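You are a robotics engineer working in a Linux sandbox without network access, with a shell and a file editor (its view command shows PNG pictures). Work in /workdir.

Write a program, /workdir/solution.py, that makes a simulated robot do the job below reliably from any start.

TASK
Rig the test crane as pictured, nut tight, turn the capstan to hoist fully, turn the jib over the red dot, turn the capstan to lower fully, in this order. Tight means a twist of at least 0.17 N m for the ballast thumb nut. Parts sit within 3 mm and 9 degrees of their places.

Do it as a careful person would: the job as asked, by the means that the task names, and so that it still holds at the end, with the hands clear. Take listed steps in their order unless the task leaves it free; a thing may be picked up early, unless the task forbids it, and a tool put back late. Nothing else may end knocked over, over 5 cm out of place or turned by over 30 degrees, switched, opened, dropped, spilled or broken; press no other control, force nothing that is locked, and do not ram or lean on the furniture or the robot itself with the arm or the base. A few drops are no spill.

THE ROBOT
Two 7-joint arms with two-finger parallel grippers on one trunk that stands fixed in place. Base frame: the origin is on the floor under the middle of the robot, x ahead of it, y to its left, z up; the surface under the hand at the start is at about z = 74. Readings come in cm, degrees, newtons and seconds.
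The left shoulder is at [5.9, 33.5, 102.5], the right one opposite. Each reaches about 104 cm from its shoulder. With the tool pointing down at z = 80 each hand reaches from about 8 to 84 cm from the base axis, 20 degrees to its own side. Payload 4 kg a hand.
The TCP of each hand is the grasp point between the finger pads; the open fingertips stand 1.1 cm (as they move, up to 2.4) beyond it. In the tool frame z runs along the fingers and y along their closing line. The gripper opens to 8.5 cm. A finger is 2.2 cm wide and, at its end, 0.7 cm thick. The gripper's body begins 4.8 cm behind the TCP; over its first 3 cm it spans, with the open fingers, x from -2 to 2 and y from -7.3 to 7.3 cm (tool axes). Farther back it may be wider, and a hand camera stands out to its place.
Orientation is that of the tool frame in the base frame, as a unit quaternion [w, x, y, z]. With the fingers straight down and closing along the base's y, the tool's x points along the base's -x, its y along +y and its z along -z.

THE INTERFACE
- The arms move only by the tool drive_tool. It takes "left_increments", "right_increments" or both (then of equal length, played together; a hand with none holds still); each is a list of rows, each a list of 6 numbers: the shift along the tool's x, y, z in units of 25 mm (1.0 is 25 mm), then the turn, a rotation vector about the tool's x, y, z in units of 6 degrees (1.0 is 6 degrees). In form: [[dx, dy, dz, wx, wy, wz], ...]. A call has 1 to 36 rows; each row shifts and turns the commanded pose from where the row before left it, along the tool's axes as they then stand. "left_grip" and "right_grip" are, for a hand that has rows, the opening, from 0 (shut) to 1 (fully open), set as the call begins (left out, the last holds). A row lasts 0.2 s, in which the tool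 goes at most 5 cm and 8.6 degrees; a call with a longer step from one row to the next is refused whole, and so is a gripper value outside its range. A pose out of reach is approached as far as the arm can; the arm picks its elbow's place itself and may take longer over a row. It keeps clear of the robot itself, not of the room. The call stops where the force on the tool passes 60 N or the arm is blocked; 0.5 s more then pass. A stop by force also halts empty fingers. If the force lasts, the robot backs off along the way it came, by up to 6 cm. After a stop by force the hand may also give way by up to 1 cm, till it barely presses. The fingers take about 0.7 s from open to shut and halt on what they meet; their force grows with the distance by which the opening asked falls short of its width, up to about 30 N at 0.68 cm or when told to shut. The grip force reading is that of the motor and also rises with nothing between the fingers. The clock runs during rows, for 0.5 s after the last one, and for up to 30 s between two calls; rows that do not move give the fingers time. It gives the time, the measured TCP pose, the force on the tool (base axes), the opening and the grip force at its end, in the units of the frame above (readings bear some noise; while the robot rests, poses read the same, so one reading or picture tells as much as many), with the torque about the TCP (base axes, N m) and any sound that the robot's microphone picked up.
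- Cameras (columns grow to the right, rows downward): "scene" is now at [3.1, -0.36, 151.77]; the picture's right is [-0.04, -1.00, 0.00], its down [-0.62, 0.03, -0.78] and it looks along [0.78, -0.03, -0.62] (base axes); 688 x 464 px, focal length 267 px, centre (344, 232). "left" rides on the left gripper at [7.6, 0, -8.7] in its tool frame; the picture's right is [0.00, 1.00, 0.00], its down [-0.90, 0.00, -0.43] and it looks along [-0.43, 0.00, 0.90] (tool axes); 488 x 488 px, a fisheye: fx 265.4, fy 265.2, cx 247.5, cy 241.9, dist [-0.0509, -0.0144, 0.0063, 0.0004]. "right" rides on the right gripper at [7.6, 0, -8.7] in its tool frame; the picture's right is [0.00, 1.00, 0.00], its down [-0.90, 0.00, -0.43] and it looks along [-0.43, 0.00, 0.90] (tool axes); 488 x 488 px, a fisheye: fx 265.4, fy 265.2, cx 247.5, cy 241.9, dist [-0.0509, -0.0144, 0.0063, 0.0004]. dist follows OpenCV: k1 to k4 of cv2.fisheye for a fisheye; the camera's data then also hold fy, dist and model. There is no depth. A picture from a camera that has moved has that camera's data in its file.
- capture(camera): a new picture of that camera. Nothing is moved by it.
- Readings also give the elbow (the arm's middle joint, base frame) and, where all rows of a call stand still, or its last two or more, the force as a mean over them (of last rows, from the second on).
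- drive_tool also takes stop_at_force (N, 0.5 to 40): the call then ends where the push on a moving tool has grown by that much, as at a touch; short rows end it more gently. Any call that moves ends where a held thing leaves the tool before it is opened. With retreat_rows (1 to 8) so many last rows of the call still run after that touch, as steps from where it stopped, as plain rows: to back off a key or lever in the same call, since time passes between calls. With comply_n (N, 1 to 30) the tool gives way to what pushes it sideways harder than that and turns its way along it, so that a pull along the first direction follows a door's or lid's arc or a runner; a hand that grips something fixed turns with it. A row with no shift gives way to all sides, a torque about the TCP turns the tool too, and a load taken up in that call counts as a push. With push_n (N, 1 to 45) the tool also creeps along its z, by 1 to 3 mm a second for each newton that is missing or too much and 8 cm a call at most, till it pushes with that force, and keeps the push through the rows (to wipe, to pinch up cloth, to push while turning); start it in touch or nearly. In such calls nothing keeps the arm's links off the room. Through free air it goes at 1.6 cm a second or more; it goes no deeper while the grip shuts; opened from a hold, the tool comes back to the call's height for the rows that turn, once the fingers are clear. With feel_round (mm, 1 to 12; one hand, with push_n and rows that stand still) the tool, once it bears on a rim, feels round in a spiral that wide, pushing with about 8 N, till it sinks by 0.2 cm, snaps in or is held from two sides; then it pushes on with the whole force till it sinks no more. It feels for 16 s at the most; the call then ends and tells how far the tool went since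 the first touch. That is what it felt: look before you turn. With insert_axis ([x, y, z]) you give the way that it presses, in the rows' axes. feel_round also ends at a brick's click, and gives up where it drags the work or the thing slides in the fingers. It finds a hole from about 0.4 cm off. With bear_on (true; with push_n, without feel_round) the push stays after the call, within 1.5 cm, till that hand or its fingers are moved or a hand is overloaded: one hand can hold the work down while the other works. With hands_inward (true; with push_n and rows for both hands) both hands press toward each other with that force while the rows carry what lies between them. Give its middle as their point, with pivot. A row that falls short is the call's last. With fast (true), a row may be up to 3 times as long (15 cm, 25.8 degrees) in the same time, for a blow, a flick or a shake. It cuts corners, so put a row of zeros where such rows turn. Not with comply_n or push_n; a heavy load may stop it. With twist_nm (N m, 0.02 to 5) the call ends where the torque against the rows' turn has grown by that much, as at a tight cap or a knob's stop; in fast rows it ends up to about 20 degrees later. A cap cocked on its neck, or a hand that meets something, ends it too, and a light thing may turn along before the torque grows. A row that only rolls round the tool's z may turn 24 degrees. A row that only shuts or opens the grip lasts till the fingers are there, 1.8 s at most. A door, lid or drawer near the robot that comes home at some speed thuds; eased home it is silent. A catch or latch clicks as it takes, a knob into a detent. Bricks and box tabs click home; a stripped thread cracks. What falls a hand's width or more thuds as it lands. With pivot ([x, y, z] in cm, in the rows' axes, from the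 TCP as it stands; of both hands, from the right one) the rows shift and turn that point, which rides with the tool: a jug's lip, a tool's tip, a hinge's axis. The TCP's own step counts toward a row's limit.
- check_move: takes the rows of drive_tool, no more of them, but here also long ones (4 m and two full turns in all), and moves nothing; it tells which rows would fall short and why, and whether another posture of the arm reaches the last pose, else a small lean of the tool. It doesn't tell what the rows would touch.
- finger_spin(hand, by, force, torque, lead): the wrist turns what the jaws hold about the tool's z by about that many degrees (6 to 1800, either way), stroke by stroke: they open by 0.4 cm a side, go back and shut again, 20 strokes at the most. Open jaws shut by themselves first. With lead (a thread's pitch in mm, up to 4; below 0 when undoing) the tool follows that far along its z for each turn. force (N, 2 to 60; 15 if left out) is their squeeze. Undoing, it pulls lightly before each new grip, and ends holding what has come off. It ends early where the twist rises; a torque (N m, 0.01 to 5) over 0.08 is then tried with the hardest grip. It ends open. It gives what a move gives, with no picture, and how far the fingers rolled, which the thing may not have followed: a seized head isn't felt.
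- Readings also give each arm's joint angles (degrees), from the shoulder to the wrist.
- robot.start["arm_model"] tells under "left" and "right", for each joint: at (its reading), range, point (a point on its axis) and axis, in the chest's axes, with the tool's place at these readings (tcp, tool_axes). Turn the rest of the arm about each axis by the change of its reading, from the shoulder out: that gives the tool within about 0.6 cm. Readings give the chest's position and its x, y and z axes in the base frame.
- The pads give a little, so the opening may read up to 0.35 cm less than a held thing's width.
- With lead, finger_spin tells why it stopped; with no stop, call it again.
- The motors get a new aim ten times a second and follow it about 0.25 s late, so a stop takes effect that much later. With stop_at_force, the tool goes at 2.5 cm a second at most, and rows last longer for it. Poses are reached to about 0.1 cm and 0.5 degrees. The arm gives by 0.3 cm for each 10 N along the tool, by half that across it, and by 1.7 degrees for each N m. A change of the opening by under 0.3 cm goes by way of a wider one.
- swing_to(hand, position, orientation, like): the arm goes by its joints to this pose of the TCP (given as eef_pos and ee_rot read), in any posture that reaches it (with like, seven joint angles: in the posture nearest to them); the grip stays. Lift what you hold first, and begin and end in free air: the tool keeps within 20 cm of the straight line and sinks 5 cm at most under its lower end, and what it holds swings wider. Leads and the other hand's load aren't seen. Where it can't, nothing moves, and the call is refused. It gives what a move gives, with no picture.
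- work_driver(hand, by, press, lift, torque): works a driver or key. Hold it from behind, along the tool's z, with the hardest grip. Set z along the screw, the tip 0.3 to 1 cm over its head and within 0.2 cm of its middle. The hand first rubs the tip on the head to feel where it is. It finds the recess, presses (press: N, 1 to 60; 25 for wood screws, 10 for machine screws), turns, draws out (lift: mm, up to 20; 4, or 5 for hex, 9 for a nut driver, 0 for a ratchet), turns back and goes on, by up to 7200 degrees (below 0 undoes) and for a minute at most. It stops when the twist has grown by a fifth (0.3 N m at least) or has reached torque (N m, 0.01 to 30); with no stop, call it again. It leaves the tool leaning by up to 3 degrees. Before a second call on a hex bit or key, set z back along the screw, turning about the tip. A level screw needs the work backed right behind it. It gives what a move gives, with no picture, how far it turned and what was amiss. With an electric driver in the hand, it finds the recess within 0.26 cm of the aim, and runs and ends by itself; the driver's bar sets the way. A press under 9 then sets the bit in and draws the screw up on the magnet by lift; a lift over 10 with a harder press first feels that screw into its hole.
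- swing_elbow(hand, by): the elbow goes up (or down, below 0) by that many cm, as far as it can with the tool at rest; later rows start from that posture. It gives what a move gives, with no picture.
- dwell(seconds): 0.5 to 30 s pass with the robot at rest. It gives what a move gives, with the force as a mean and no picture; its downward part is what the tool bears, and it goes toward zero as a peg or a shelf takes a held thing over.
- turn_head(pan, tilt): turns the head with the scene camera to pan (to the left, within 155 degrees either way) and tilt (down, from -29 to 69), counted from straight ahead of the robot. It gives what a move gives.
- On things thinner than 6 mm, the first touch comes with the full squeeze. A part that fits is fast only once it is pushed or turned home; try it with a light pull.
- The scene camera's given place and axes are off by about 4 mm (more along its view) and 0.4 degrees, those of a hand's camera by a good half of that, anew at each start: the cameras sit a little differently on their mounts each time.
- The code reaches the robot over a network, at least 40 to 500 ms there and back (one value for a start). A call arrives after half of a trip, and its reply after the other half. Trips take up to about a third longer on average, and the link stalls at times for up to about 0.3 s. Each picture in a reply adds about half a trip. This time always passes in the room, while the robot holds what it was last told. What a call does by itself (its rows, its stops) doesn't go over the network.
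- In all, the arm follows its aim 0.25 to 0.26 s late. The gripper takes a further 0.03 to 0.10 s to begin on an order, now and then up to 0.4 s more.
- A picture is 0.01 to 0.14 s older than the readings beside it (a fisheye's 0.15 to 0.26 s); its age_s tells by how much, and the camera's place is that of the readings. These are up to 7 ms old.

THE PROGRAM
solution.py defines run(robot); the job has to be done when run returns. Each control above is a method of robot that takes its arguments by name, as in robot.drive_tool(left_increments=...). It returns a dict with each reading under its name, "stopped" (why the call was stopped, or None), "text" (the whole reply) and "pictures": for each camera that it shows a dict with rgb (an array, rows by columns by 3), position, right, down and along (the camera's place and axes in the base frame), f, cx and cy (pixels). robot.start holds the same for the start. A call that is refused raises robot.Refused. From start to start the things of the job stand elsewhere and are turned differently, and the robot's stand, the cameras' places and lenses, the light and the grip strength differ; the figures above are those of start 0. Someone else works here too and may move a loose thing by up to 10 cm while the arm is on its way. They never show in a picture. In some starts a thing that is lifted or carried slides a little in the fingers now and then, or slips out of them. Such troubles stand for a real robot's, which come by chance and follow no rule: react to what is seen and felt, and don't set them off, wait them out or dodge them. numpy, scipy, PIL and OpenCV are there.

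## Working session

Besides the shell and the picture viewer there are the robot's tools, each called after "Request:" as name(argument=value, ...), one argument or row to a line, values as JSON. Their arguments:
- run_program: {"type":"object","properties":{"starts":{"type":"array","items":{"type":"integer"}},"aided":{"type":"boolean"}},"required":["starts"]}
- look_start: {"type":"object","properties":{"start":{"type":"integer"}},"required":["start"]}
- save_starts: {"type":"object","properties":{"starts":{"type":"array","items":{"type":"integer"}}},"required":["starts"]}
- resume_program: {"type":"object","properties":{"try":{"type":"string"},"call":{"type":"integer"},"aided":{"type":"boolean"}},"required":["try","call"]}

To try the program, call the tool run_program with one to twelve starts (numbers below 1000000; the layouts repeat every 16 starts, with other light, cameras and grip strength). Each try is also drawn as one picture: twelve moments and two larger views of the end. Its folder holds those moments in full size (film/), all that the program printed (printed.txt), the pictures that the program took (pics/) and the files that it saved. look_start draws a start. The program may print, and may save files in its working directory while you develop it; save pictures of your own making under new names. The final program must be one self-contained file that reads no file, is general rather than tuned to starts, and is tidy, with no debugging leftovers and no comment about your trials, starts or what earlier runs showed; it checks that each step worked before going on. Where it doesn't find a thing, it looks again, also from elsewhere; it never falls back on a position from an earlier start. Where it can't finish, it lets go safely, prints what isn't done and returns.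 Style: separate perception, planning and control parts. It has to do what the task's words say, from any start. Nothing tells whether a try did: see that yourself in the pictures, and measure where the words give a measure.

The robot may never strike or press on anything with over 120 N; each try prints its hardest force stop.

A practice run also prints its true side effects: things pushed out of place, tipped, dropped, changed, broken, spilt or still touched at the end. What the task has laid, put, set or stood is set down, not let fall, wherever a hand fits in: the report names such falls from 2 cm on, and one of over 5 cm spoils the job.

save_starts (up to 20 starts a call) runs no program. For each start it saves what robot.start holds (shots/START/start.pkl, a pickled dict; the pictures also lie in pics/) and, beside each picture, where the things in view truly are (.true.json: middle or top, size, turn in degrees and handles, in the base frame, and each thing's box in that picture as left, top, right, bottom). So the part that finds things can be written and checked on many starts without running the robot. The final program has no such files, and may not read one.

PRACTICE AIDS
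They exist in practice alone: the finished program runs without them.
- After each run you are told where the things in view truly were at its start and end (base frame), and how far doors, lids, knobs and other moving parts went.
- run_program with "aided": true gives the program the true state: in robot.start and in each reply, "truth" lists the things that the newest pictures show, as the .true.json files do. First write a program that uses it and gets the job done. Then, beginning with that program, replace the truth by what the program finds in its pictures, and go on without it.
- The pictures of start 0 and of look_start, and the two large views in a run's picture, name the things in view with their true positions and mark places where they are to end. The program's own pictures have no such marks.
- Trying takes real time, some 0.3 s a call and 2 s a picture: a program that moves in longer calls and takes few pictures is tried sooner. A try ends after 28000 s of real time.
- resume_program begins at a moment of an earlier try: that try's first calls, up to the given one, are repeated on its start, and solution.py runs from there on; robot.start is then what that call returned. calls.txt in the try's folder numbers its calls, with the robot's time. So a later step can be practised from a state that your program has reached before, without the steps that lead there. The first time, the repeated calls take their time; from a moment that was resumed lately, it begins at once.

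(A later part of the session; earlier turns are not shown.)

```bash
cd /workdir && cat src/a_geometry.py src/b_shapes.py
```

```text
import functools
import itertools
from dataclasses import dataclass, replace

import cv2
import numpy as np
from scipy import ndimage
from scipy.spatial.transform import Rotation

# =============================================================================
# Geometry. Lengths are in cm, angles in degrees, poses are 4 x 4 matrices.
# =============================================================================

X, Y, Z = np.eye(3)


def unit(v):
    v = np.asarray(v, float)
    return v / (np.linalg.norm(v, axis=-1, keepdims=True) + 1e-12)


def wrap(angle, period=360.0):
    return (angle + period / 2) % period - period / 2


def turn(rotvec):
    return cv2.Rodrigues(np.radians(np.asarray(rotvec, float)))[0]


def rotvec_of(rotation):
    return Rotation.from_matrix(rotation[:3, :3]).as_rotvec(degrees=True)


def angle_between(a, b):
    return float(np.degrees(np.arccos(np.clip(unit(a) @ unit(b), -1, 1))))


def swing_onto(a, b):
    """The rotation vector of the shortest turn that takes direction a to direction b."""
    axis = np.cross(a, b)
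    if np.linalg.norm(axis) < 1e-9:
        axis = np.cross(a, X if abs(unit(a)[0]) < 0.9 else Y)
    return unit(axis) * angle_between(a, b)


def pose(position=(0, 0, 0), rotation=None):
    result = np.eye(4)
    result[:3, 3] = position
    if rotation is not None:
        result[:3, :3] = rotation
    return result


def inverse(frame):
    return pose(-frame[:3, :3].T @ frame[:3, 3], frame[:3, :3].T)


def apply(frame, points):
    return np.asarray(points, float) @ frame[:3, :3].T + frame[:3, 3]


def nudged(frame, change):
    """The frame shifted by change[:3] and turned about its origin by change[3:]."""
    return pose(frame[:3, 3] + change[:3], turn(change[3:]) @ frame[:3, :3])


def shifted(frame, offset):
    return pose(frame[:3, 3] + offset, frame[:3, :3])


def difference(frame, reference):
    """The change that nudges the reference into the frame."""
    return np.r_[frame[:3, 3] - reference[:3, 3], rotvec_of(frame[:3, :3] @ reference[:3, :3].T)]


def heading(vector):
    return float(np.degrees(np.arctan2(vector[1], vector[0])))


def level_distance(a, b):
    return float(np.hypot(a[0] - b[0], a[1] - b[1]))


def steps(low, high, spacing):
    """Middles of equal pieces, each about as long as the spacing."""
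    count = max(1, round(abs(high - low) / spacing))
    return low + (np.arange(count) + 0.5) * (high - low) / count


def ring(count):
    """Evenly spaced level directions."""
    angles = np.arange(count) * 2 * np.pi / count
    return np.stack([np.cos(angles), np.sin(angles), 0 * angles], -1)
# =============================================================================
# Shapes of the things: solids, their outlines and their coloured surfaces.
# =============================================================================


@dataclass
class Box:
    low: tuple
    high: tuple
    colour: str = ""
    outlined: bool = True

    def blocks(self, origin, offsets):
        """Where along origin + t * offset each ray enters the box (inf if never)."""
        enter, leave = -np.inf, np.inf
        for axis in range(3):
            scale = 1 / (offsets[:, axis] + 1e-12)
            a, b = (self.low[axis] - origin[..., axis]) * scale, (self.high[axis] - origin[..., axis]) * scale
            enter, leave = np.maximum(enter, np.minimum(a, b)), np.minimum(leave, np.maximum(a, b))
        return np.where((enter < leave) & (leave > 0), enter, np.inf)

    def edges(self, spacing):
        """Rows of point, tangent and the normals of the two faces that meet there."""
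        bounds, rows = np.array([self.low, self.high], float), []
        for axis, i, j in itertools.product(range(3), range(2), range(2)):
            a, b = (axis + 1) % 3, (axis + 2) % 3
            along = steps(bounds[0, axis] + 0.1, bounds[1, axis] - 0.1, spacing)
            row = np.zeros((len(along), 4, 3))
            row[:, 0, axis], row[:, 0, a], row[:, 0, b] = along, bounds[i, a], bounds[j, b]
            row[:, 1, axis], row[:, 2, a], row[:, 3, b] = 1, 2 * i - 1, 2 * j - 1
            rows.append(row)
        return np.concatenate(rows)

    def surface(self, spacing):
        """Rows of point and normal; the normal is as long as the patch is large."""
        bounds, rows = np.array([self.low, self.high], float), []
        size = bounds[1] - bounds[0]
        for axis, side in itertools.product(range(3), range(2)):
            a, b = (axis + 1) % 3, (axis + 2) % 3
            u, v = np.meshgrid(steps(*bounds[:, a], spacing), steps(*bounds[:, b], spacing))
            row = np.zeros((u.size, 2, 3))
            row[:, 0, a], row[:, 0, b], row[:, 0, axis] = u.ravel(), v.ravel(), bounds[side, axis]
            row[:, 1, axis] = (2 * side - 1) * size[a] * size[b] / u.size
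            rows.append(row)
        return np.concatenate(rows)

    def corners(self):
        return np.array(list(itertools.product(*zip(self.low, self.high))), float)

    def contains(self, points, margin=0.0):
        return ((points > np.array(self.low) - margin) & (points < np.array(self.high) + margin)).all(-1)


@dataclass
class Cylinder:
    """An upright cylinder."""
    x: float
    y: float
    bottom: float
    top: float
    radius: float
    colour: str = ""
    outlined: bool = True

    def blocks(self, origin, offsets):
        x, y, (dx, dy, dz) = origin[..., 0] - self.x, origin[..., 1] - self.y, offsets.T + 1e-12
        a, b = dx * dx + dy * dy, x * dx + y * dy
        square = b * b - a * (x * x + y * y - self.radius ** 2)
        root = np.sqrt(np.maximum(square, 0))
        low, high = (self.bottom - origin[..., 2]) / dz, (self.top - origin[..., 2]) / dz
        enter = np.maximum((-b - root) / a, np.minimum(low, high))
        leave = np.minimum((-b + root) / a, np.maximum(low, high))
        return np.where((square > 0) & (enter < leave) & (leave > 0), enter, np.inf)

    def edges(self, spacing):
        out, rows = ring(max(10, round(6.3 * self.radius / spacing))), []
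        for z, normal in ((self.bottom, -Z), (self.top, Z)):
            points = (self.x, self.y, z) + self.radius * out
            rows.append(np.stack([points, np.cross(Z, out), out, 0 * out + normal], 1))
        out = ring(24)
        lean = np.tan(np.pi / 24) * np.cross(Z, out)
        for z in steps(self.bottom + 0.05, self.top - 0.05, spacing):
            rows.append(np.stack([(self.x, self.y, z) + self.radius * out, 0 * out + Z, out + lean, out - lean], 1))
        return np.concatenate(rows)

    def surface(self, spacing):
        out, rows = ring(max(6, round(6.3 * self.radius / spacing))), []
        heights, radii = steps(self.bottom, self.top, spacing), steps(0, self.radius, spacing)
        area = 6.3 * self.radius * (self.top - self.bottom) / len(out) / len(heights)
        for z in heights:
            rows.append(np.stack([(self.x, self.y, z) + self.radius * out, area * out], 1))
        for radius in radii:
            out = ring(max(3, round(6.3 * radius / spacing)))
            area = 6.3 * radius * self.radius / len(radii) / len(out)
            for z, normal in ((self.bottom, -Z), (self.top, Z)):
                rows.append(np.stack([(self.x, self.y, z) + radius * out, 0 * out + area * normal], 1))
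        return np.concatenate(rows)

    def corners(self):
        rim = self.radius * ring(24)
        return np.concatenate([rim + (self.x, self.y, z) for z in (self.bottom, self.top)])

    def contains(self, points, margin=0.0):
        radial = np.hypot(points[..., 0] - self.x, points[..., 1] - self.y)
        return ((radial < self.radius + margin) & (points[..., 2] > self.bottom - margin)
                & (points[..., 2] < self.top + margin))


class Placed:
    """A solid that stands in a frame of its own."""

    def __init__(self, frame, solid):
        self.frame, self.back, self.solid = frame, inverse(frame), solid
        self.colour, self.outlined = solid.colour, solid.outlined

    def carried(self, rows):
        rows = rows @ self.frame[:3, :3].T
        rows[:, 0] += self.frame[:3, 3]
        return rows

    def blocks(self, origin, offsets):
        return self.solid.blocks(apply(self.back, origin), offsets @ self.frame[:3, :3])

    def edges(self, spacing):
        return self.carried(self.solid.edges(spacing))

    def surface(self, spacing):
        return self.carried(self.solid.surface(spacing))

    def corners(self):
        return apply(self.frame, self.solid.corners())

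    def contains(self, points, margin=0.0):
        return self.solid.contains(apply(self.back, points), margin)


class Shape:
    """Solids that belong together. cues are the colours by which it is known; rests are the directions
    that can point up when it lies still; period is the turn about its z after which it is the same again
    (0 if it is round); mark is the point by which it catches the eye, if that isn't its middle."""

    def __init__(self, name, solids, spacing, *cues, rests=(Z,), period=360, mark=None):
        self.name, self.solids, self.spacing = name, solids, spacing
        self.cues, self.rests, self.period = cues, unit(rests), period
        self.corners = np.concatenate([solid.corners() for solid in solids])
        self.bounds = Box(self.corners.min(0), self.corners.max(0))
        self.middle = (self.bounds.low + self.bounds.high) / 2
        self.radius = np.linalg.norm(self.corners - self.middle, axis=1).max()
        self.mark, self.play = (self.middle, min(8, 0.85 * self.radius)) if mark is None else (np.array(mark), 0.5)
        self.patches, self.patch_owners = self.bare([solid.surface(1.5 * spacing) for solid in solids])
        self.colours = np.array([solid.colour for solid in solids])[self.patch_owners]
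        self.edges, self.edge_owners = self.bare([solid.edges(spacing)[:None if solid.outlined else 0]
                                                  for solid in solids])
        self.sharp = (self.edges[:, 2] * self.edges[:, 3]).sum(1) < 0.5
        self.cloud = np.concatenate([self.patches[:, 0], self.edges[self.sharp, 0], self.corners])

    def bare(self, groups):
        """The rows of all the solids that no other solid covers, and whose they are."""
        rows, owners = np.concatenate(groups), np.repeat(range(len(groups)), [len(group) for group in groups])
        outside = rows[:, 0] + 0.005 * unit(rows[:, 1] if rows.shape[1] == 2 else rows[:, 2] + rows[:, 3])
        covered = np.any([solid.contains(outside) for solid in self.solids], 0)
        return rows[~covered], owners[~covered]

    def blocks(self, origin, offsets):
        entry = self.bounds.blocks(origin, offsets)
        near = np.isfinite(entry)
        if near.any():
            entry[near] = np.min([solid.blocks(origin, offsets[near]) for solid in self.solids], 0)
        return entry

    def unhidden(self, eyes, points, owners):
        offsets = points - eyes
        offsets -= 0.06 * unit(offsets)
        return np.all([(solid.blocks(eyes, offsets) > 1) | (owners == index)
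                       for index, solid in enumerate(self.solids)], 0)

    def outline(self, eyes):
        """The edge points that show, as indices of eye and of edge, and which of them are rims."""
        points, normals = self.edges[:, 0], self.edges[:, 2:]
        facing = [eyes @ normals[:, side].T - (points * normals[:, side]).sum(1) for side in (0, 1)]
        least = np.minimum(*facing)
        rim = (np.maximum(*facing) > 0) & (least < 0)
        crease = self.sharp & (least > 0.25 * np.linalg.norm(eyes - self.middle, axis=1, keepdims=True))
        eye, edge = np.nonzero(rim | crease)
        shown = self.unhidden(eyes[eye], points[edge], self.edge_owners[edge])
        return eye[shown], edge[shown], rim[eye, edge][shown]

    def faces(self, eyes):
        """The patches that show, as indices of eye and of patch, and how large they look."""
        points, normals = self.patches[:, 0], self.patches[:, 1]
        eye, patch = np.nonzero(eyes @ normals.T > (points * normals).sum(1))
        shown = self.unhidden(eyes[eye], points[patch], self.patch_owners[patch])
        eye, patch = eye[shown], patch[shown]
        return eye, patch, (normals[patch] * unit(eyes[eye] - points[patch])).sum(1)


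@dataclass(eq=False)
class Thing:
    shape: Shape
    pose: np.ndarray

    @property
    def middle(self):
        return apply(self.pose, self.shape.middle)

    @property
    def mark(self):
        return apply(self.pose, self.shape.mark)

    @property
    def tilt(self):
        return angle_between(self.pose[:3, 2], Z)

    @property
    def corners(self):
        return apply(self.pose, self.shape.corners)

    def blocks(self, origin, offsets):
        return self.shape.blocks(apply(inverse(self.pose), origin), offsets @ self.pose[:3, :3])

    def moved(self, change):
        """The thing shifted by change[:3] and turned about its middle by change[3:]."""
        around = pose(self.middle)
        return Thing(self.shape, nudged(around, change) @ inverse(around) @ self.pose)


def fingertip(width):
    """How far the fingertips stand beyond the TCP at this opening."""
    return min(2.39, np.sqrt(5.715 ** 2 - (width / 2 - 0.49) ** 2) - 3.234)


@functools.cache
def gripper(width):
    """The fingers at this opening and the gripper's body, in the tool frame."""
    tip, boxes = fingertip(width), [Box((-2, -4, -7.8), (2, 4, -4.8))]
    links = max(6.5 - width / 2, 3.1)
    for side in (-1, 1):
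        for x, inner, outer, back, front in ((1.15, 0, 0.8, 0.9, 0), (1.15, 0, 1.3, 2.3, 0.9), (1.15, 0, 2.0, 4.2, 2.3),
                                             (2.0, -0.3, 1.2, 7.5, 4.2), (1.4, 1.2, links, 9.0, 4.2)):
            y = sorted(side * (width / 2 + np.array([inner, outer])))
            boxes.append(Box((-x, y[0], tip - back), (x, y[1], tip - front)))
    return Shape("gripper", boxes, 1.0)


FULL_OPENING = 8.5
PAD_HALF_WIDTH = 1.15
UPPER_ARM, FOREARM, WRIST_BACK = 42.0, 31.4, 31.0
WRIST = Shape("wrist and camera", [
    Cylinder(0, 0, -16, -7.8, 4.5),
    Cylinder(0, 0, -WRIST_BACK - 6, -16, 6.0),
    Box((0, -4, -15), (10.5, 4, -7.2)),
], 1.5)
NOMINAL_MOUNT = pose((7.6, 0, -8.7), np.array([Y, unit([-0.9026, 0, -0.4304]), unit([-0.4304, 0, 0.9026])]).T)

TABLE = 74.0
DECK_HEIGHT = 6.68
PLATE_HEIGHT = 1.3
JIB_REACH = 14.8
CAPSTAN = np.array([-3.4, 0, 0])
STUD = np.array([-8.98, 0, 0])

# The crane's turning part: origin on the deck over the pivot, x along the jib.
CRANE = Shape("crane", [
    Box((-10.64, -5.155, -0.48), (4.94, 5.155, 0), "green"),
    Box((0.12, 3.10, 0), (3.85, 4.47, 0.74), "black"),
    Box((1.53, -4.36, 0), (3.86, -3.00, 0.72), "black"),
    Cylinder(CAPSTAN[0], 0, 0, 2.45, 1.8, outlined=False),
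    Cylinder(CAPSTAN[0], 0, 2.45, 2.56, 1.8, "white"),
    Cylinder(CAPSTAN[0], 0, 2.56, 3.28, 0.684),
    Cylinder(CAPSTAN[0], 0, 3.28, 4.12, 0.265),
    Cylinder(STUD[0], 0, 0, 4.38, 0.26),
    Cylinder(STUD[0], 1.99, 0, 3.48, 0.226),
    Cylinder(STUD[0], -1.99, 0, 3.48, 0.226),
    Box((1.0, -1.4, 0), (3.6, 1.4, 2.2), outlined=False),
    Placed(pose((2.7, 0, 1), turn(Y * 34)), Box((-1.25, -1.3, 0), (1.25, 1.3, 22.3), outlined=False)),
], 0.3, "green")
# What stands still under it, in the same frame while the jib is at home.
SITE = Shape("test site", [
    Box((-17.5, -10, -DECK_HEIGHT), (17.5, 17, PLATE_HEIGHT - DECK_HEIGHT)),
    Box((-7, -6.5, PLATE_HEIGHT - DECK_HEIGHT), (7, 6.5, -0.5), outlined=False),
], 0.7)
WORKS = Shape("what stands on the deck", CRANE.solids[1:], 2.0)
TRACKS = Shape("tracks", [Box((-7, -6.5, PLATE_HEIGHT - DECK_HEIGHT), (7, 6.5, -0.5))], 2.0)
ROPE = Shape("rope", [Box((JIB_REACH - 0.9, -0.9, -4), (JIB_REACH + 0.9, 0.9, 19))], 0.7)
HOOK = Shape("hook block", [Box((-0.5, -0.5, -0.75), (0.5, 0.5, 0.75), "yellow")], 0.15, "yellow")
DOT = Shape("red dot", [Cylinder(0, 0, 0, 0.02, 2.35, "red")], 0.3, "red", period=0)
DOT_SURROUND = Shape("red dot", [Cylinder(0, 0, 0, 0.02, 2.9)], 2.0)
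BOARD = Shape("parts board", [Box((-12.5, -10.5, 0), (12.5, 10.5, 0.6), "blue")], 0.6, "blue", period=180)
BOARD_PINS = Shape("pin on the board, whichever way round it lies",
                   [Cylinder(0.25 * side, -6.5 * side, 0.6, 1.4, 0.45) for side in (-1, 1)], 0.3)
LEAFLET = Shape("leaflet", [
    Placed(pose((-9.65, 0, 0), turn(Y * 28)), Box((0, -21, 0), (0.05, 21, 30.0), "print")),
], 1.0, "print")

SLAB = Shape("ballast slab", [
    Box((-1.5, -2.9, 0), (1.5, 2.9, 1.2), "yellow"),
    *(Cylinder(0, y, -0.01, 1.21, radius) for y, radius in ((-2, 0.29), (0, 0.34), (2, 0.29))),
], 0.22, "yellow", rests=(Z, X, Y), period=180)
NUT = Shape("thumb nut", [
    Cylinder(0, 0, 0.55, 1.5, 1.2, "brass"),
    Cylinder(0, 0, 0, 0.55, 0.6, "brass"),
    Cylinder(0, 0, -0.01, 1.51, 0.3),
], 0.15, "brass", rests=(Z, -Z, X, (0.68, 0, 0.74)), period=0)
HOOD = Shape("engine hood", [
    Box((-2.5, -1.25, 0), (2.5, 1.25, 2.45), "green"),
    Box((-2.05, -0.86, 2.45), (-0.22, 0.86, 2.46), "striped", outlined=False),
    Cylinder(1.25, 0, 2.45, 3.2, 0.26, "not green"),
], 0.22, "green", rests=(Z, (0.21, 0, -0.98), X, -X, Y, -Y))
STACK = Shape("exhaust stack", [
    Cylinder(0, 0, 0, 2.62, 0.64, "dim"),
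    Cylinder(0, 0, 2.62, 2.94, 0.45, outlined=False),
    Cylinder(0, 0, 2.94, 3.8, 0.29, "speck"),
], 0.13, "speck", rests=(Z, X), period=0, mark=(0, 0, 3.45))
CAB = Shape("cab", [
    Box((-1.775, -1.25, 0), (1.775, 1.25, 3.75), "green"),
    Box((-1.87, -1.33, 3.75), (1.99, 1.33, 3.97), "white"),
    Box((0.63, -0.89, 3.97), (1.69, 0.89, 3.98), "black"),
    Box((-0.2, -1.26, 2.1), (1.5, 1.26, 3.4), "not green"),
    Box((1.775, -1.0, 1.55), (1.785, 1.0, 3.45), "not green"),
], 0.22, "green", "white", rests=(Z, -Z, X, -X, Y, -Y))
KNOB = Shape("capstan knob", [
    Cylinder(0, 0, 0, 1.45, 1.475, "red"),
    Cylinder(0, 0, 1.45, 1.8, 1.40, "red"),
    Cylinder(0, 0, -0.01, 0, 0.28, "bore", outlined=False),
], 0.18, "red", rests=(Z, -Z, X), period=0)
```

```bash
cd /workdir && cat src/d_world.py src/f_control.py
```

```text
# =============================================================================
# Perception: what stands where on the table.
# =============================================================================


class World:
    """The things found so far. The fitted parts are posed in the crane's frame, the loose ones in the
    base frame. doubt is how far the fixtures may be off."""

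    def __init__(self, crane, dot, board, leaflet):
        self.crane, self.dot, self.board, self.leaflet = crane, dot, board, leaflet
        self.site = Thing(SITE, crane.pose)
        self.fitted, self.loose, self.doubt = [], [], 1.5

    def move_crane(self, frame):
        """The jib turns by itself, but the site shifts with it."""
        shift = frame[:3, 3] - self.crane.pose[:3, 3]
        self.site, self.dot = (Thing(thing.shape, shifted(thing.pose, shift)) for thing in (self.site, self.dot))
        self.crane = Thing(self.crane.shape, frame)

    def add_fitted(self, part):
        self.fitted.append(part)
        solids = [*self.crane.shape.solids, *(Placed(part.pose, solid) for solid in part.shape.solids)]
        self.crane = Thing(Shape(CRANE.name, solids, CRANE.spacing, *CRANE.cues), self.crane.pose)

    def on_crane(self, thing):
        return Thing(thing.shape, self.crane.pose @ thing.pose)

    def fixtures(self):
        return [thing for thing in (self.crane, self.site, self.board, self.leaflet) if thing]

    def details(self):
        return [Thing(ROPE, self.crane.pose), Thing(BOARD_PINS, self.board.pose)]

    def clutter(self, colour=""):
        """What could be taken for a part of that colour; not the plain surfaces that one may lie on."""
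        known = [Thing(CRANE if colour == "green" else WORKS, self.crane.pose), Thing(TRACKS, self.site.pose),
                 Thing(DOT_SURROUND, self.dot.pose), self.leaflet, *self.details(), *map(self.on_crane, self.fitted)]
        return [thing for thing in known if thing]

    def ground(self, points):
        """Height of the surface under each point."""
        points = np.atleast_2d(points)
        heights = np.full(len(points), TABLE)
        for thing in (self.board, self.site, self.crane):
            slab = thing.shape.solids[0]
            local = apply(inverse(thing.pose), points)
            over = ((local[:, :2] > slab.low[:2]) & (local[:, :2] < slab.high[:2])).all(1)
            if thing is self.crane:
                over &= local[:, 2] > -1
            heights[over] = thing.pose[2, 3] + slab.high[2]
        return heights

    def ground_seen(self, eye, spot):
        """Height of the surface on which a small thing lies that shows toward the spot."""
        line = eye + np.outer((TABLE + 1 + np.arange(8, -0.1, -0.2) - eye[2]) / (spot[2] - eye[2]), spot - eye)
        heights = self.ground(line)
        return heights[np.argmax(line[:, 2] <= heights + 1.1)]

    def lies_level(self, part):
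        """Whether the part's foot is on one surface, not across an edge."""
        corners = part.corners
        foot = corners[corners[:, 2] < corners[:, 2].min() + 0.3]
        return np.ptp(self.ground(np.r_[foot, [part.middle]])) < 0.1


def laid(shape, rotation, eye, toward, ground):
    """The shape so turned, lying on the ground with its mark on the sight line from the eye."""
    lift = -((shape.corners - shape.mark) @ rotation[2]).min()
    mark = eye + (toward - eye) * (ground + lift - eye[2]) / (toward[2] - eye[2])
    return pose(mark - rotation @ shape.mark, rotation)


def resting_turns(shape, spacing=15):
    for up in shape.rests:
        if abs(up[2]) > 0.999:
            period = shape.period
        else:
            period = 180 if shape is SLAB else 360
        yield [turn(Z * yaw) @ turn(swing_onto(up, Z)) for yaw in range(0, max(period, 1), spacing)]


def guesses(shapes, view, spot, ground, others, eye):
    """Resting poses of the shapes near a spot that fit the view, best first."""
    found = []
    for shape in shapes:
        for turns in resting_turns(shape):
            poses = [laid(shape, rotation, eye, spot, ground) for rotation in turns]
            poses, scores = slide(shape, poses, view, others, shape.play)
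            peaks = (scores >= np.roll(scores, 1)) & (scores >= np.roll(scores, -1))
            found += [(Thing(shape, poses[i]), scores[i]) for i in np.flatnonzero(peaks)]
    return [thing for thing, _ in sorted(found, key=lambda pair: -pair[1])]


def refind(thing, views, others, span, swing):
    """A level thing, looked for within a span of its pose and within a swing of its heading."""
    turned = [thing.moved(np.r_[0, 0, 0, 0, 0, yaw]).pose for yaw in np.arange(-swing, swing + 0.1, 2.0)]
    poses, scores = slide(thing.shape, turned, views[0], others, span)
    best, = adjust([Thing(thing.shape, poses[scores.argmax()])], [slack(1, 0.01, 0.01, 3)], views, others, (5, 3, 2))
    return judge(best, views, others)


def find_fixture(shape, view, height, others, centre=(65, 0), span=55):
    """A level thing whose origin is at that height, within a span of the centre; None if it doesn't show."""
    matches = []
    coloured = shape.patches[shape.colours == shape.cues[0], 0].mean(0)
    for spot, area in blobs(view, shape.cues[0], centre, span, height + coloured[2], others)[:3]:
        if area > 2 * shape.radius:
            for guess in guesses([shape], view, spot, height + shape.bounds.low[2], others, spot + 100 * Z)[:2]:
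                matches.append(refind(guess, [view], others, 3, 8))
    matches = [match for match in matches if match.rim > 0.3]
    return max(matches, key=lambda match: match.score).thing if matches else None


def find_world(view):
    """The fixtures in a picture of the whole table; None unless it shows those that the job needs."""
    crane = find_fixture(CRANE, view, TABLE + DECK_HEIGHT, [])
    if not crane:
        return None
    dot = find_fixture(DOT, view, TABLE + PLATE_HEIGHT, [crane], crane.pose[:3, 3], JIB_REACH + 2)
    board = find_fixture(BOARD, view, TABLE, [crane])
    if not dot or not board:
        return None
    return World(crane, dot, board, find_fixture(LEAFLET, view, TABLE, [crane, board, Thing(SITE, crane.pose)]))


def fit_part(guess, views, world, others):
    """The guess made exact. It is kept level unless it lies across an edge or clearly leans."""
    ground = world.ground(guess.middle)[0]
    guess = Thing(guess.shape, shifted(guess.pose, Z * (ground - guess.corners[:, 2].min())))
    level, = adjust([guess], [slack(0.6, 0.1, 0.3, 10)], views, others, (5, 3, 2))
    free, = adjust([level], [slack(0.6, 0.5, 12, 10)], views, others, (4, 4, 3, 2))
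    level, free = judge(level, views, others), judge(free, views, others)
    margin = 0.1 if world.lies_level(level.thing) else 0.0
    return free if free.score > level.score + margin * abs(level.score) else level


def merit(match):
    """A match's score; where the pictures leave a doubt, a part is taken to stand the right way up."""
    return match.score + 0.05 * abs(match.score) * (match.thing.tilt < 30)


def is_convincing(match):
    return match.shown > 0.6 and min(match.colour, match.rim) > 0.4 and min(match.colour, 0.8) + match.rim > 1.2


def recognise(shapes, views, spot, world, others, earlier=()):
    """The part that best explains what the first view shows toward a spot; earlier ones are tried too."""
    ground = world.ground_seen(views[0].eye, spot)
    tried = [*guesses(shapes, views[0], spot, ground, others, views[0].eye)[:6], *earlier]
    return max((fit_part(guess, views, world, others) for guess in tried), key=merit)


# The colours that give parts away: the parts that have them, and the patch's least and greatest area.
GIVEAWAYS = {"yellow": ((SLAB, NUT), 0.8, 70), "green": ((HOOD, CAB), 1.5, 70), "red": ((KNOB,), 2, 25),
             "roof": ((CAB,), 5, 18)}


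def lookalikes(shape):
    return next((shapes for shapes, _, _ in GIVEAWAYS.values() if shape in shapes), (shape,))


def scan_colours(view, centre, span, world, wanted):
    """Coloured parts not yet known, within a span of the centre, of the wanted kinds or like them."""
    found = []
    for colour, (shapes, least, most) in GIVEAWAYS.items():
        tried = []
        while set(shapes) & set(wanted) and len(tried) < 8:
            known = world.loose + found
            patches = blobs(view, colour, centre, span, TABLE + 1.5, world.clutter(colour) + known)
            spots = [spot for spot, area in patches
                     if least < area < most and all(level_distance(spot, old) > 1 for old in tried)]
            if not spots:
                break
            tried.append(spots[0])
            match = recognise(shapes, [view], spots[0], world, world.fixtures() + known)
            if is_convincing(match) and all(level_distance(match.thing.middle, part.middle) > 1.5 for part in known):
                found.append(match.thing)
    return found


def find_stack(views, centre, span, world):
    """The exhaust stack within a span of the centre, or None. It mirrors what is round it, so only its dark
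    tip gives it away; the tip's height tells whether it stands."""
    first, others, matches = views[0], world.fixtures() + world.loose, []
    tips = specks(views, centre, span, world.clutter() + world.loose)
    standing = [(tip, height) for tip in tips for height in tip[2] - world.ground(tip) if 2.3 < height < 4.4]
    lying = [(tip, height) for tip in tips for height in tip[2] - np.unique(world.ground(tip + 2.2 * ring(8)))
             if 0.2 < height < 1.5]
    for tip, height in standing[:3] + lying[:3]:
        witnesses = sorted((view for view in views if is_witness(view, tip, first) and view.sees(tip[None], others)[0]),
                           key=lambda view: np.linalg.norm(view.eye - tip))
        tried = [guess for guess in guesses([STACK], first, tip, tip[2] - height, others, first.eye)
                 if (guess.tilt < 45) == (height > 2)]
        matches += [fit_part(guess, [first, *witnesses[:2]], world, others) for guess in tried[:3]]
    matches = [match for match in matches if match.score > 1.5 and match.colour > 0.6 and match.shown > 0.6
               and match.rim > (0.3 if match.thing.tilt < 45 else 0.45)]
    return max(matches, key=merit).thing if matches else None


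def examine(part, views, world):
    """What close views show where a part was seen, exactly; None if they show no part there."""
    if part.shape is STACK:
        return find_stack(views, part.mark, 4, world)
    match = recognise(lookalikes(part.shape), views, part.middle, world, world.fixtures() + world.loose, [part])
    return match.thing if is_convincing(match) else None


def fit_held(held, view, others):
    """A part as it really sits in the fingers, which leave it free to slide and tip only along their pads.
    One view hardly tells a shift to the side from sinking: a small one is taken as the first, a large one
    as the second."""
    tool = view.carrier

    def fit(start, sideways, sinking, tipping):
        spread = np.array([sideways, 0.03, sinking, 0.3, tipping, 0.3])
        thing, = adjust([Thing(held.shape, tool @ start)], [spread], [view], others, (6, 4, 3, 2), axes=tool[:3, :3])
        return replace(judge(thing, [view], others), thing=Thing(held.shape, inverse(tool) @ thing.pose))

    match, sunk = fit(held.pose, 0.2, 0.1, 0.3), fit(shifted(held.pose, 0.4 * Z), 0.03, 0.3, 0.3)
    if sunk.thing.middle[2] > held.middle[2] + 0.27 and sunk.score > match.score - 0.05 * abs(match.score):
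        match = sunk
    tipped = fit(match.thing.pose, 0.1, 0.1, 4.0)
    return tipped if tipped.score > match.score + 0.1 * abs(match.score) + 0.3 else match


def fit_on_peg(part, lead_in, views, world):
    """The best match for a part at its home on the crane, or up to its lead-in above that."""
    others = world.fixtures()
    home = world.on_crane(part)
    fits = [adjust([home.moved(np.r_[0, 0, gap, 0, 0, 0])], [slack(0.1, 0.2, 1.5, 2)], views, others, (4, 3, 2))[0]
            for gap in np.arange(0, lead_in + 0.2, 0.4)]
    return max((judge(fit, views, others) for fit in fits), key=lambda match: match.score)


def hook_height(views, world):
    """How high over the deck the hook block hangs; None if it doesn't show."""
    hook = Thing(HOOK, world.crane.pose @ pose((JIB_REACH, 0, 0)))
    others = [Thing(TRACKS, world.site.pose), world.crane]
    offsets = np.concatenate([grid(0.3, 0.1) + Z * height for height in np.arange(-2.6, 6.7, 0.1)])
    best = None
    for height in np.arange(-2, 6.1, 2.0):
        near = offsets[np.abs(offsets[:, 2] - height) <= 1] - Z * height
        there = shifted(hook.pose, Z * height)
        scores = sum(rate(HOOK, there[None], view, others, near)[0][0] for view in views)
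        match = judge(Thing(HOOK, shifted(there, near[scores.argmax()])), views, others)
        best = match if best is None or match.score > best.score else best
    return best.thing.pose[2, 3] - world.crane.pose[2, 3] if best.colour > 0.5 else None


# =============================================================================
# Control: the robot's moves, each checked against its readings.
# =============================================================================

GIVE = np.array([0.015, 0.015, 0.03])
USUAL_POSTURES = {"left": [-5, 20, -30, 83, 9, 80, 0], "right": [-5, 19, -40, 84, 12, 80, 0]}


class Setback(Exception):
    """A step went wrong in a way that another attempt may mend."""


class Body:
    """The robot and its latest readings. clicks counts the parts heard to snap home."""

    def __init__(self, robot):
        self.robot, self.readings, self.clicks = robot, robot.start, 0

    def call(self, control, **arguments):
        try:
            reply = getattr(self.robot, control)(**arguments)
        except self.robot.Refused as refusal:
            raise Setback(f"{control} was refused ({refusal})") from None
        self.readings = {**self.readings, **reply}
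        self.clicks += any(line.startswith("heard") and ("snap" in line or "click" in line)
                           for line in reply["text"].splitlines())
        return reply

    def look(self, pan, tilt):
        self.call("turn_head", pan=pan, tilt=tilt)
        self.call("dwell", seconds=0.5)
        picture = self.call("capture", camera="scene")["pictures"]["scene"]
        axes = Rotation.from_matrix(np.transpose([picture["right"], picture["down"], picture["along"]]))
        return View(picture, pose(picture["position"], axes.as_matrix()), Mount(np.eye(4)))


class Arm:
    """One arm. held is the part in its fingers, posed in the tool's frame; yaw keeps count of whole turns."""

    def __init__(self, body, side):
        self.body, self.side, self.mount = body, side, Mount(NOMINAL_MOUNT)
        self.held, self.held_width = None, 0.0
        model = body.readings["arm_model"][side]
        self.limb = Limb(np.add(body.readings["chest position"], model["point"][1]))
        self.roll_sense = -np.sign(np.dot(model["axis"][6], model["tool_axes"][2]))
        self.park = np.array([34, 42 * np.sign(self.limb.shoulder[1]), TABLE + 30, 0, 0, 0], float)
        self.yaw = self.wrist_yaw()

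    def read(self, name):
        return np.array(self.body.readings[f"{self.side}_{name}"], float)

    @property
    def tool(self):
        return pose(self.read("eef_pos"), Rotation.from_quat(np.roll(self.read("ee_rot"), -1)).as_matrix())

    @property
    def station(self):
        return station_of(self.tool, self.yaw)

    @property
    def width(self):
        return float(self.read("gripper_width").clip(0, FULL_OPENING))

    def wrist_yaw(self):
        """The tool's yaw, roughly, as the last joint tells it."""
        return self.limb.easy_yaw(self.tool) + self.roll_sense * self.read("joint angles")[6]

    def path(self, waypoints, step=4.5, swing=8.0, pause=True):
        """Stations through the waypoints; with a pause at each, so that no corner is cut."""
        stations = [self.station]
        for waypoint in waypoints:
            if np.abs(waypoint - stations[-1]).max() > 0.01:
                stations += between(stations[-1], waypoint, step, swing) + [waypoint] * pause
        return stations[1:] or stations

    def rows(self, stations):
        changes = (inverse(a) @ b for a, b in itertools.pairwise([self.tool, *map(tool_at, stations)]))
        return [np.r_[change[:3, 3] / 2.5, rotvec_of(change) / 6].round(5).tolist() for change in changes]

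    def can_follow(self, waypoints):
        rows = self.rows(self.path(waypoints, 20, 40, pause=False))
        try:
            return "every row is in reach" in self.body.call("check_move", **{f"{self.side}_increments": rows})["text"]
        except Setback:
            return False

    def drive(self, stations, opening=None, **options):
        """Go through the stations. True if a touch or twist that the options wait for ended the move."""
        rows = self.rows(stations)
        if opening is not None:
            options[f"{self.side}_grip"] = float(np.clip(opening / FULL_OPENING, 0, 1))
        for first in range(0, len(rows), 36):
            halfway = (self.station[5] + stations[:first + 36][-1][5]) / 2
            stopped = self.body.call("drive_tool", **{f"{self.side}_increments": rows[first:first + 36]},
                                     **options)["stopped"]
            self.yaw = station_of(self.tool, halfway)[5]
            if self.held and (self.width < self.held_width - 0.7 or "left the tool" in (stopped or "")):
                name, self.held = self.held.shape.name, None
                raise Setback(f"the {name} slipped out of the {self.side} hand")
            if stopped and ("stop_at_force" in options or "twist_nm" in options):
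                return True
            if stopped:
                raise Setback(f"the {self.side} arm was stopped ({stopped})")
        return False

    def is_at(self, station, distance, angle):
        error = difference(tool_at(station), self.tool)
        return np.linalg.norm(error[:3]) < distance and np.linalg.norm(error[3:]) < angle

    def travel(self, way, opening=None):
        """Follow a route. Its way down starts afresh from where the tool has really come to."""
        for leg in (way[:-1], way[-1:]):
            if opening is not None or not self.is_at(leg[-1], 0.2, 1) or len(leg) > 1:
                self.drive(self.path(leg), opening)
            if not self.is_at(leg[-1], 2, 5):
                raise Setback(f"the {self.side} hand fell short of its aim")
            opening = None

    def settle(self, station, tolerance=0.05):
        """Go to a station close by, and trim the pose till it is exact across the tool."""
        self.drive(self.path([station]))
        for _ in range(3):
            error = station - self.station
            if np.hypot(*error[:2]) < tolerance and np.abs(error[3:]).max() < 0.6:
                break
            self.drive([self.station + 0.6 * error])

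    def feel(self, station, force=4.0, step=0.2):
        """Go slowly toward a station. True if the tool touched something on the way."""
        return self.drive(self.path([station], step, 3, pause=False), stop_at_force=force)

    def ease(self):
        """Give way to what pushes the tool, till next to no force is left."""
        self.drive([offset(self.station, GIVE * self.read("contact_force"))])

    def press(self, force):
        self.drive([self.station] * 4, push_n=force)
        self.ease()

    def resists_pull(self, lift):
        """Pull lightly at the held part. If it is loose it comes up by the lift."""
        return self.feel(offset(self.station, lift * Z), 3.0, 0.1)

    def set_fingers(self, opening):
        self.drive([self.station], opening)

    def grip(self, held, width):
        self.set_fingers(0)
        if abs(self.width - width) > 0.45:
            self.set_fingers(width + 1.5)
            raise Setback(f"the {self.side} hand didn't get a proper hold of the {held.shape.name}")
        self.held, self.held_width = held, self.width

    def release(self, spare):
        self.held = None
        self.set_fingers(self.width + spare)

    def withdraw(self, distance):
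        self.drive(self.path([backed(self.station, distance)], 2.0))

    def spin(self, angle, pitch, torque):
        """Screw on what is between the jaws. True once it bears the torque."""
        reply = self.body.call("finger_spin", hand=self.side, by=angle, lead=pitch, torque=torque)
        self.yaw = self.wrist_yaw()
        return "torque asked for" in reply["text"]

    def look(self):
        picture = self.body.call("capture", camera=self.side)["pictures"][self.side]
        return View(picture, self.tool, self.mount, self.width)

    def rise_clear(self):
        """From a pose high over the table: up, and back toward the trunk, before anything is known."""
        high = offset(self.station, Z * max(0, TABLE + 35 - self.station[2]))
        self.drive(self.path([high, np.r_[self.park[:2], high[2], self.park[3:]]]))

    def swing(self, station):
        """Go by the joints to a station, in the usual posture. False if there is no way."""
        orientation = np.roll(Rotation.from_matrix(tool_at(station)[:3, :3]).as_quat(), 1)
        try:
            self.body.call("swing_to", hand=self.side, position=station[:3].tolist(),
                           orientation=orientation.tolist(), like=USUAL_POSTURES[self.side])
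        except Setback:
            return False
        self.yaw = self.wrist_yaw()
        return True

    def reset_posture(self):
        """At the parking pose, bring the arm into the usual posture. A longer swing leaves it more room."""
        outward = np.sign(self.park[1])
        for up, ahead, aside in itertools.product((0, 12, 24), (0, 10), (0, 12)):
            if self.swing(offset(self.park, (ahead, outward * aside, up))):
                return


class Bench:
    """Both arms at the table: moves that keep clear of all that is known. One arm works at a time."""

    def __init__(self, robot):
        self.body = Body(robot)
        self.left, self.right = Arm(self.body, "left"), Arm(self.body, "right")
        self.world, self.working = None, None

    def room(self, arm, without=None):
        other = self.left if arm is self.right else self.right
        return Room(self.world, [Thing(thing.shape, other.tool) for thing in hand(other.width)], without)

    def use(self, arm):
        if self.working is not arm:
            self.park()
        self.working = arm

    def park(self):
        arm = self.working
        if arm:
            self.go(arm, arm.park)
            self.working = None
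            arm.reset_posture()

    def way(self, arm, goal, opening=None, onward=()):
        """A free way to the goal that the arm can follow, as well as the waypoints after it; or None."""
        self.use(arm)
        opening = opening or arm.width
        load = hand(arm.width, opening, held=arm.held)
        ways = self.room(arm).routes(arm.limb, arm.station, goal, load, hand(opening))
        return next((way for way in ways if way and arm.can_follow([*way, *onward])), None)

    def go(self, arm, goal, opening=None):
        way = self.way(arm, goal, opening)
        if not way:
            raise Setback(f"the {arm.side} hand has no free way to its aim")
        arm.travel(way, opening)

    def views(self, arm, target, count, distance, slant=26, yaw=None):
        """Up to so many pictures of a target, from different sides."""
        self.use(arm)
        opening, views = None if arm.held else 1.0, []
        for _ in range(count):
            stations = viewpoints(arm.limb, self.room(arm), arm.station, hand(opening or arm.width, held=arm.held),
                                  target, distance, slant, [view.eye for view in views], yaw)
            way = next(filter(None, (self.way(arm, station, opening) for station in itertools.islice(stations, 8))),
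                       None)
            if not way:
                break
            arm.travel(way, opening)
            views.append(arm.look())
        return views

    def set_down(self, arm, station):
        """Lower the held part at a station till the table bears it, and let go."""
        self.go(arm, offset(station, 2.5 * Z))
        if not arm.feel(offset(station, -1.5 * Z), 3.0):
            raise Setback(f"the {arm.held.shape.name} didn't meet the table")
        self.world.loose.append(Thing(arm.held.shape, arm.tool @ arm.held.pose))
        arm.release(1.5)
        arm.withdraw(4.5)

    def empty_hand(self):
        """Lift the working hand clear. A part that is fast stays where it is; one that isn't is set down."""
        arm = self.working
        if not arm:
            return
        if arm.held and arm.feel(offset(arm.station, 1.2 * Z), 5.0):
            arm.release(0.8)
        if not arm.held:
            arm.withdraw(3)
            return
        for station in ways_to_let_go(arm.held, arm.width, arm.limb, self.room(arm), arm.station):
            if self.way(arm, offset(station, 2.5 * Z), onward=[station]):
                return self.set_down(arm, station)
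        raise Setback(f"there is no place to set the {arm.held.shape.name} down")

    def persist(self, step, attempts):
        """Run a step, given the attempt's number, till it meets no setback."""
        for attempt in range(attempts):
            try:
                if attempt:
                    self.empty_hand()
                return step(attempt)
            except Setback as setback:
                print(f"Setback: {setback}.")
                if attempt == attempts - 1:
                    raise

    def retire(self):
        """Let go of what is still held, and bring the hand clear of the work."""
        try:
            if self.working and self.working.held:
                self.persist(lambda attempt: attempt or self.empty_hand(), 3)
            self.persist(lambda _: self.park(), 3)
        except Setback:
            print("A hand could not be brought clear.")
```

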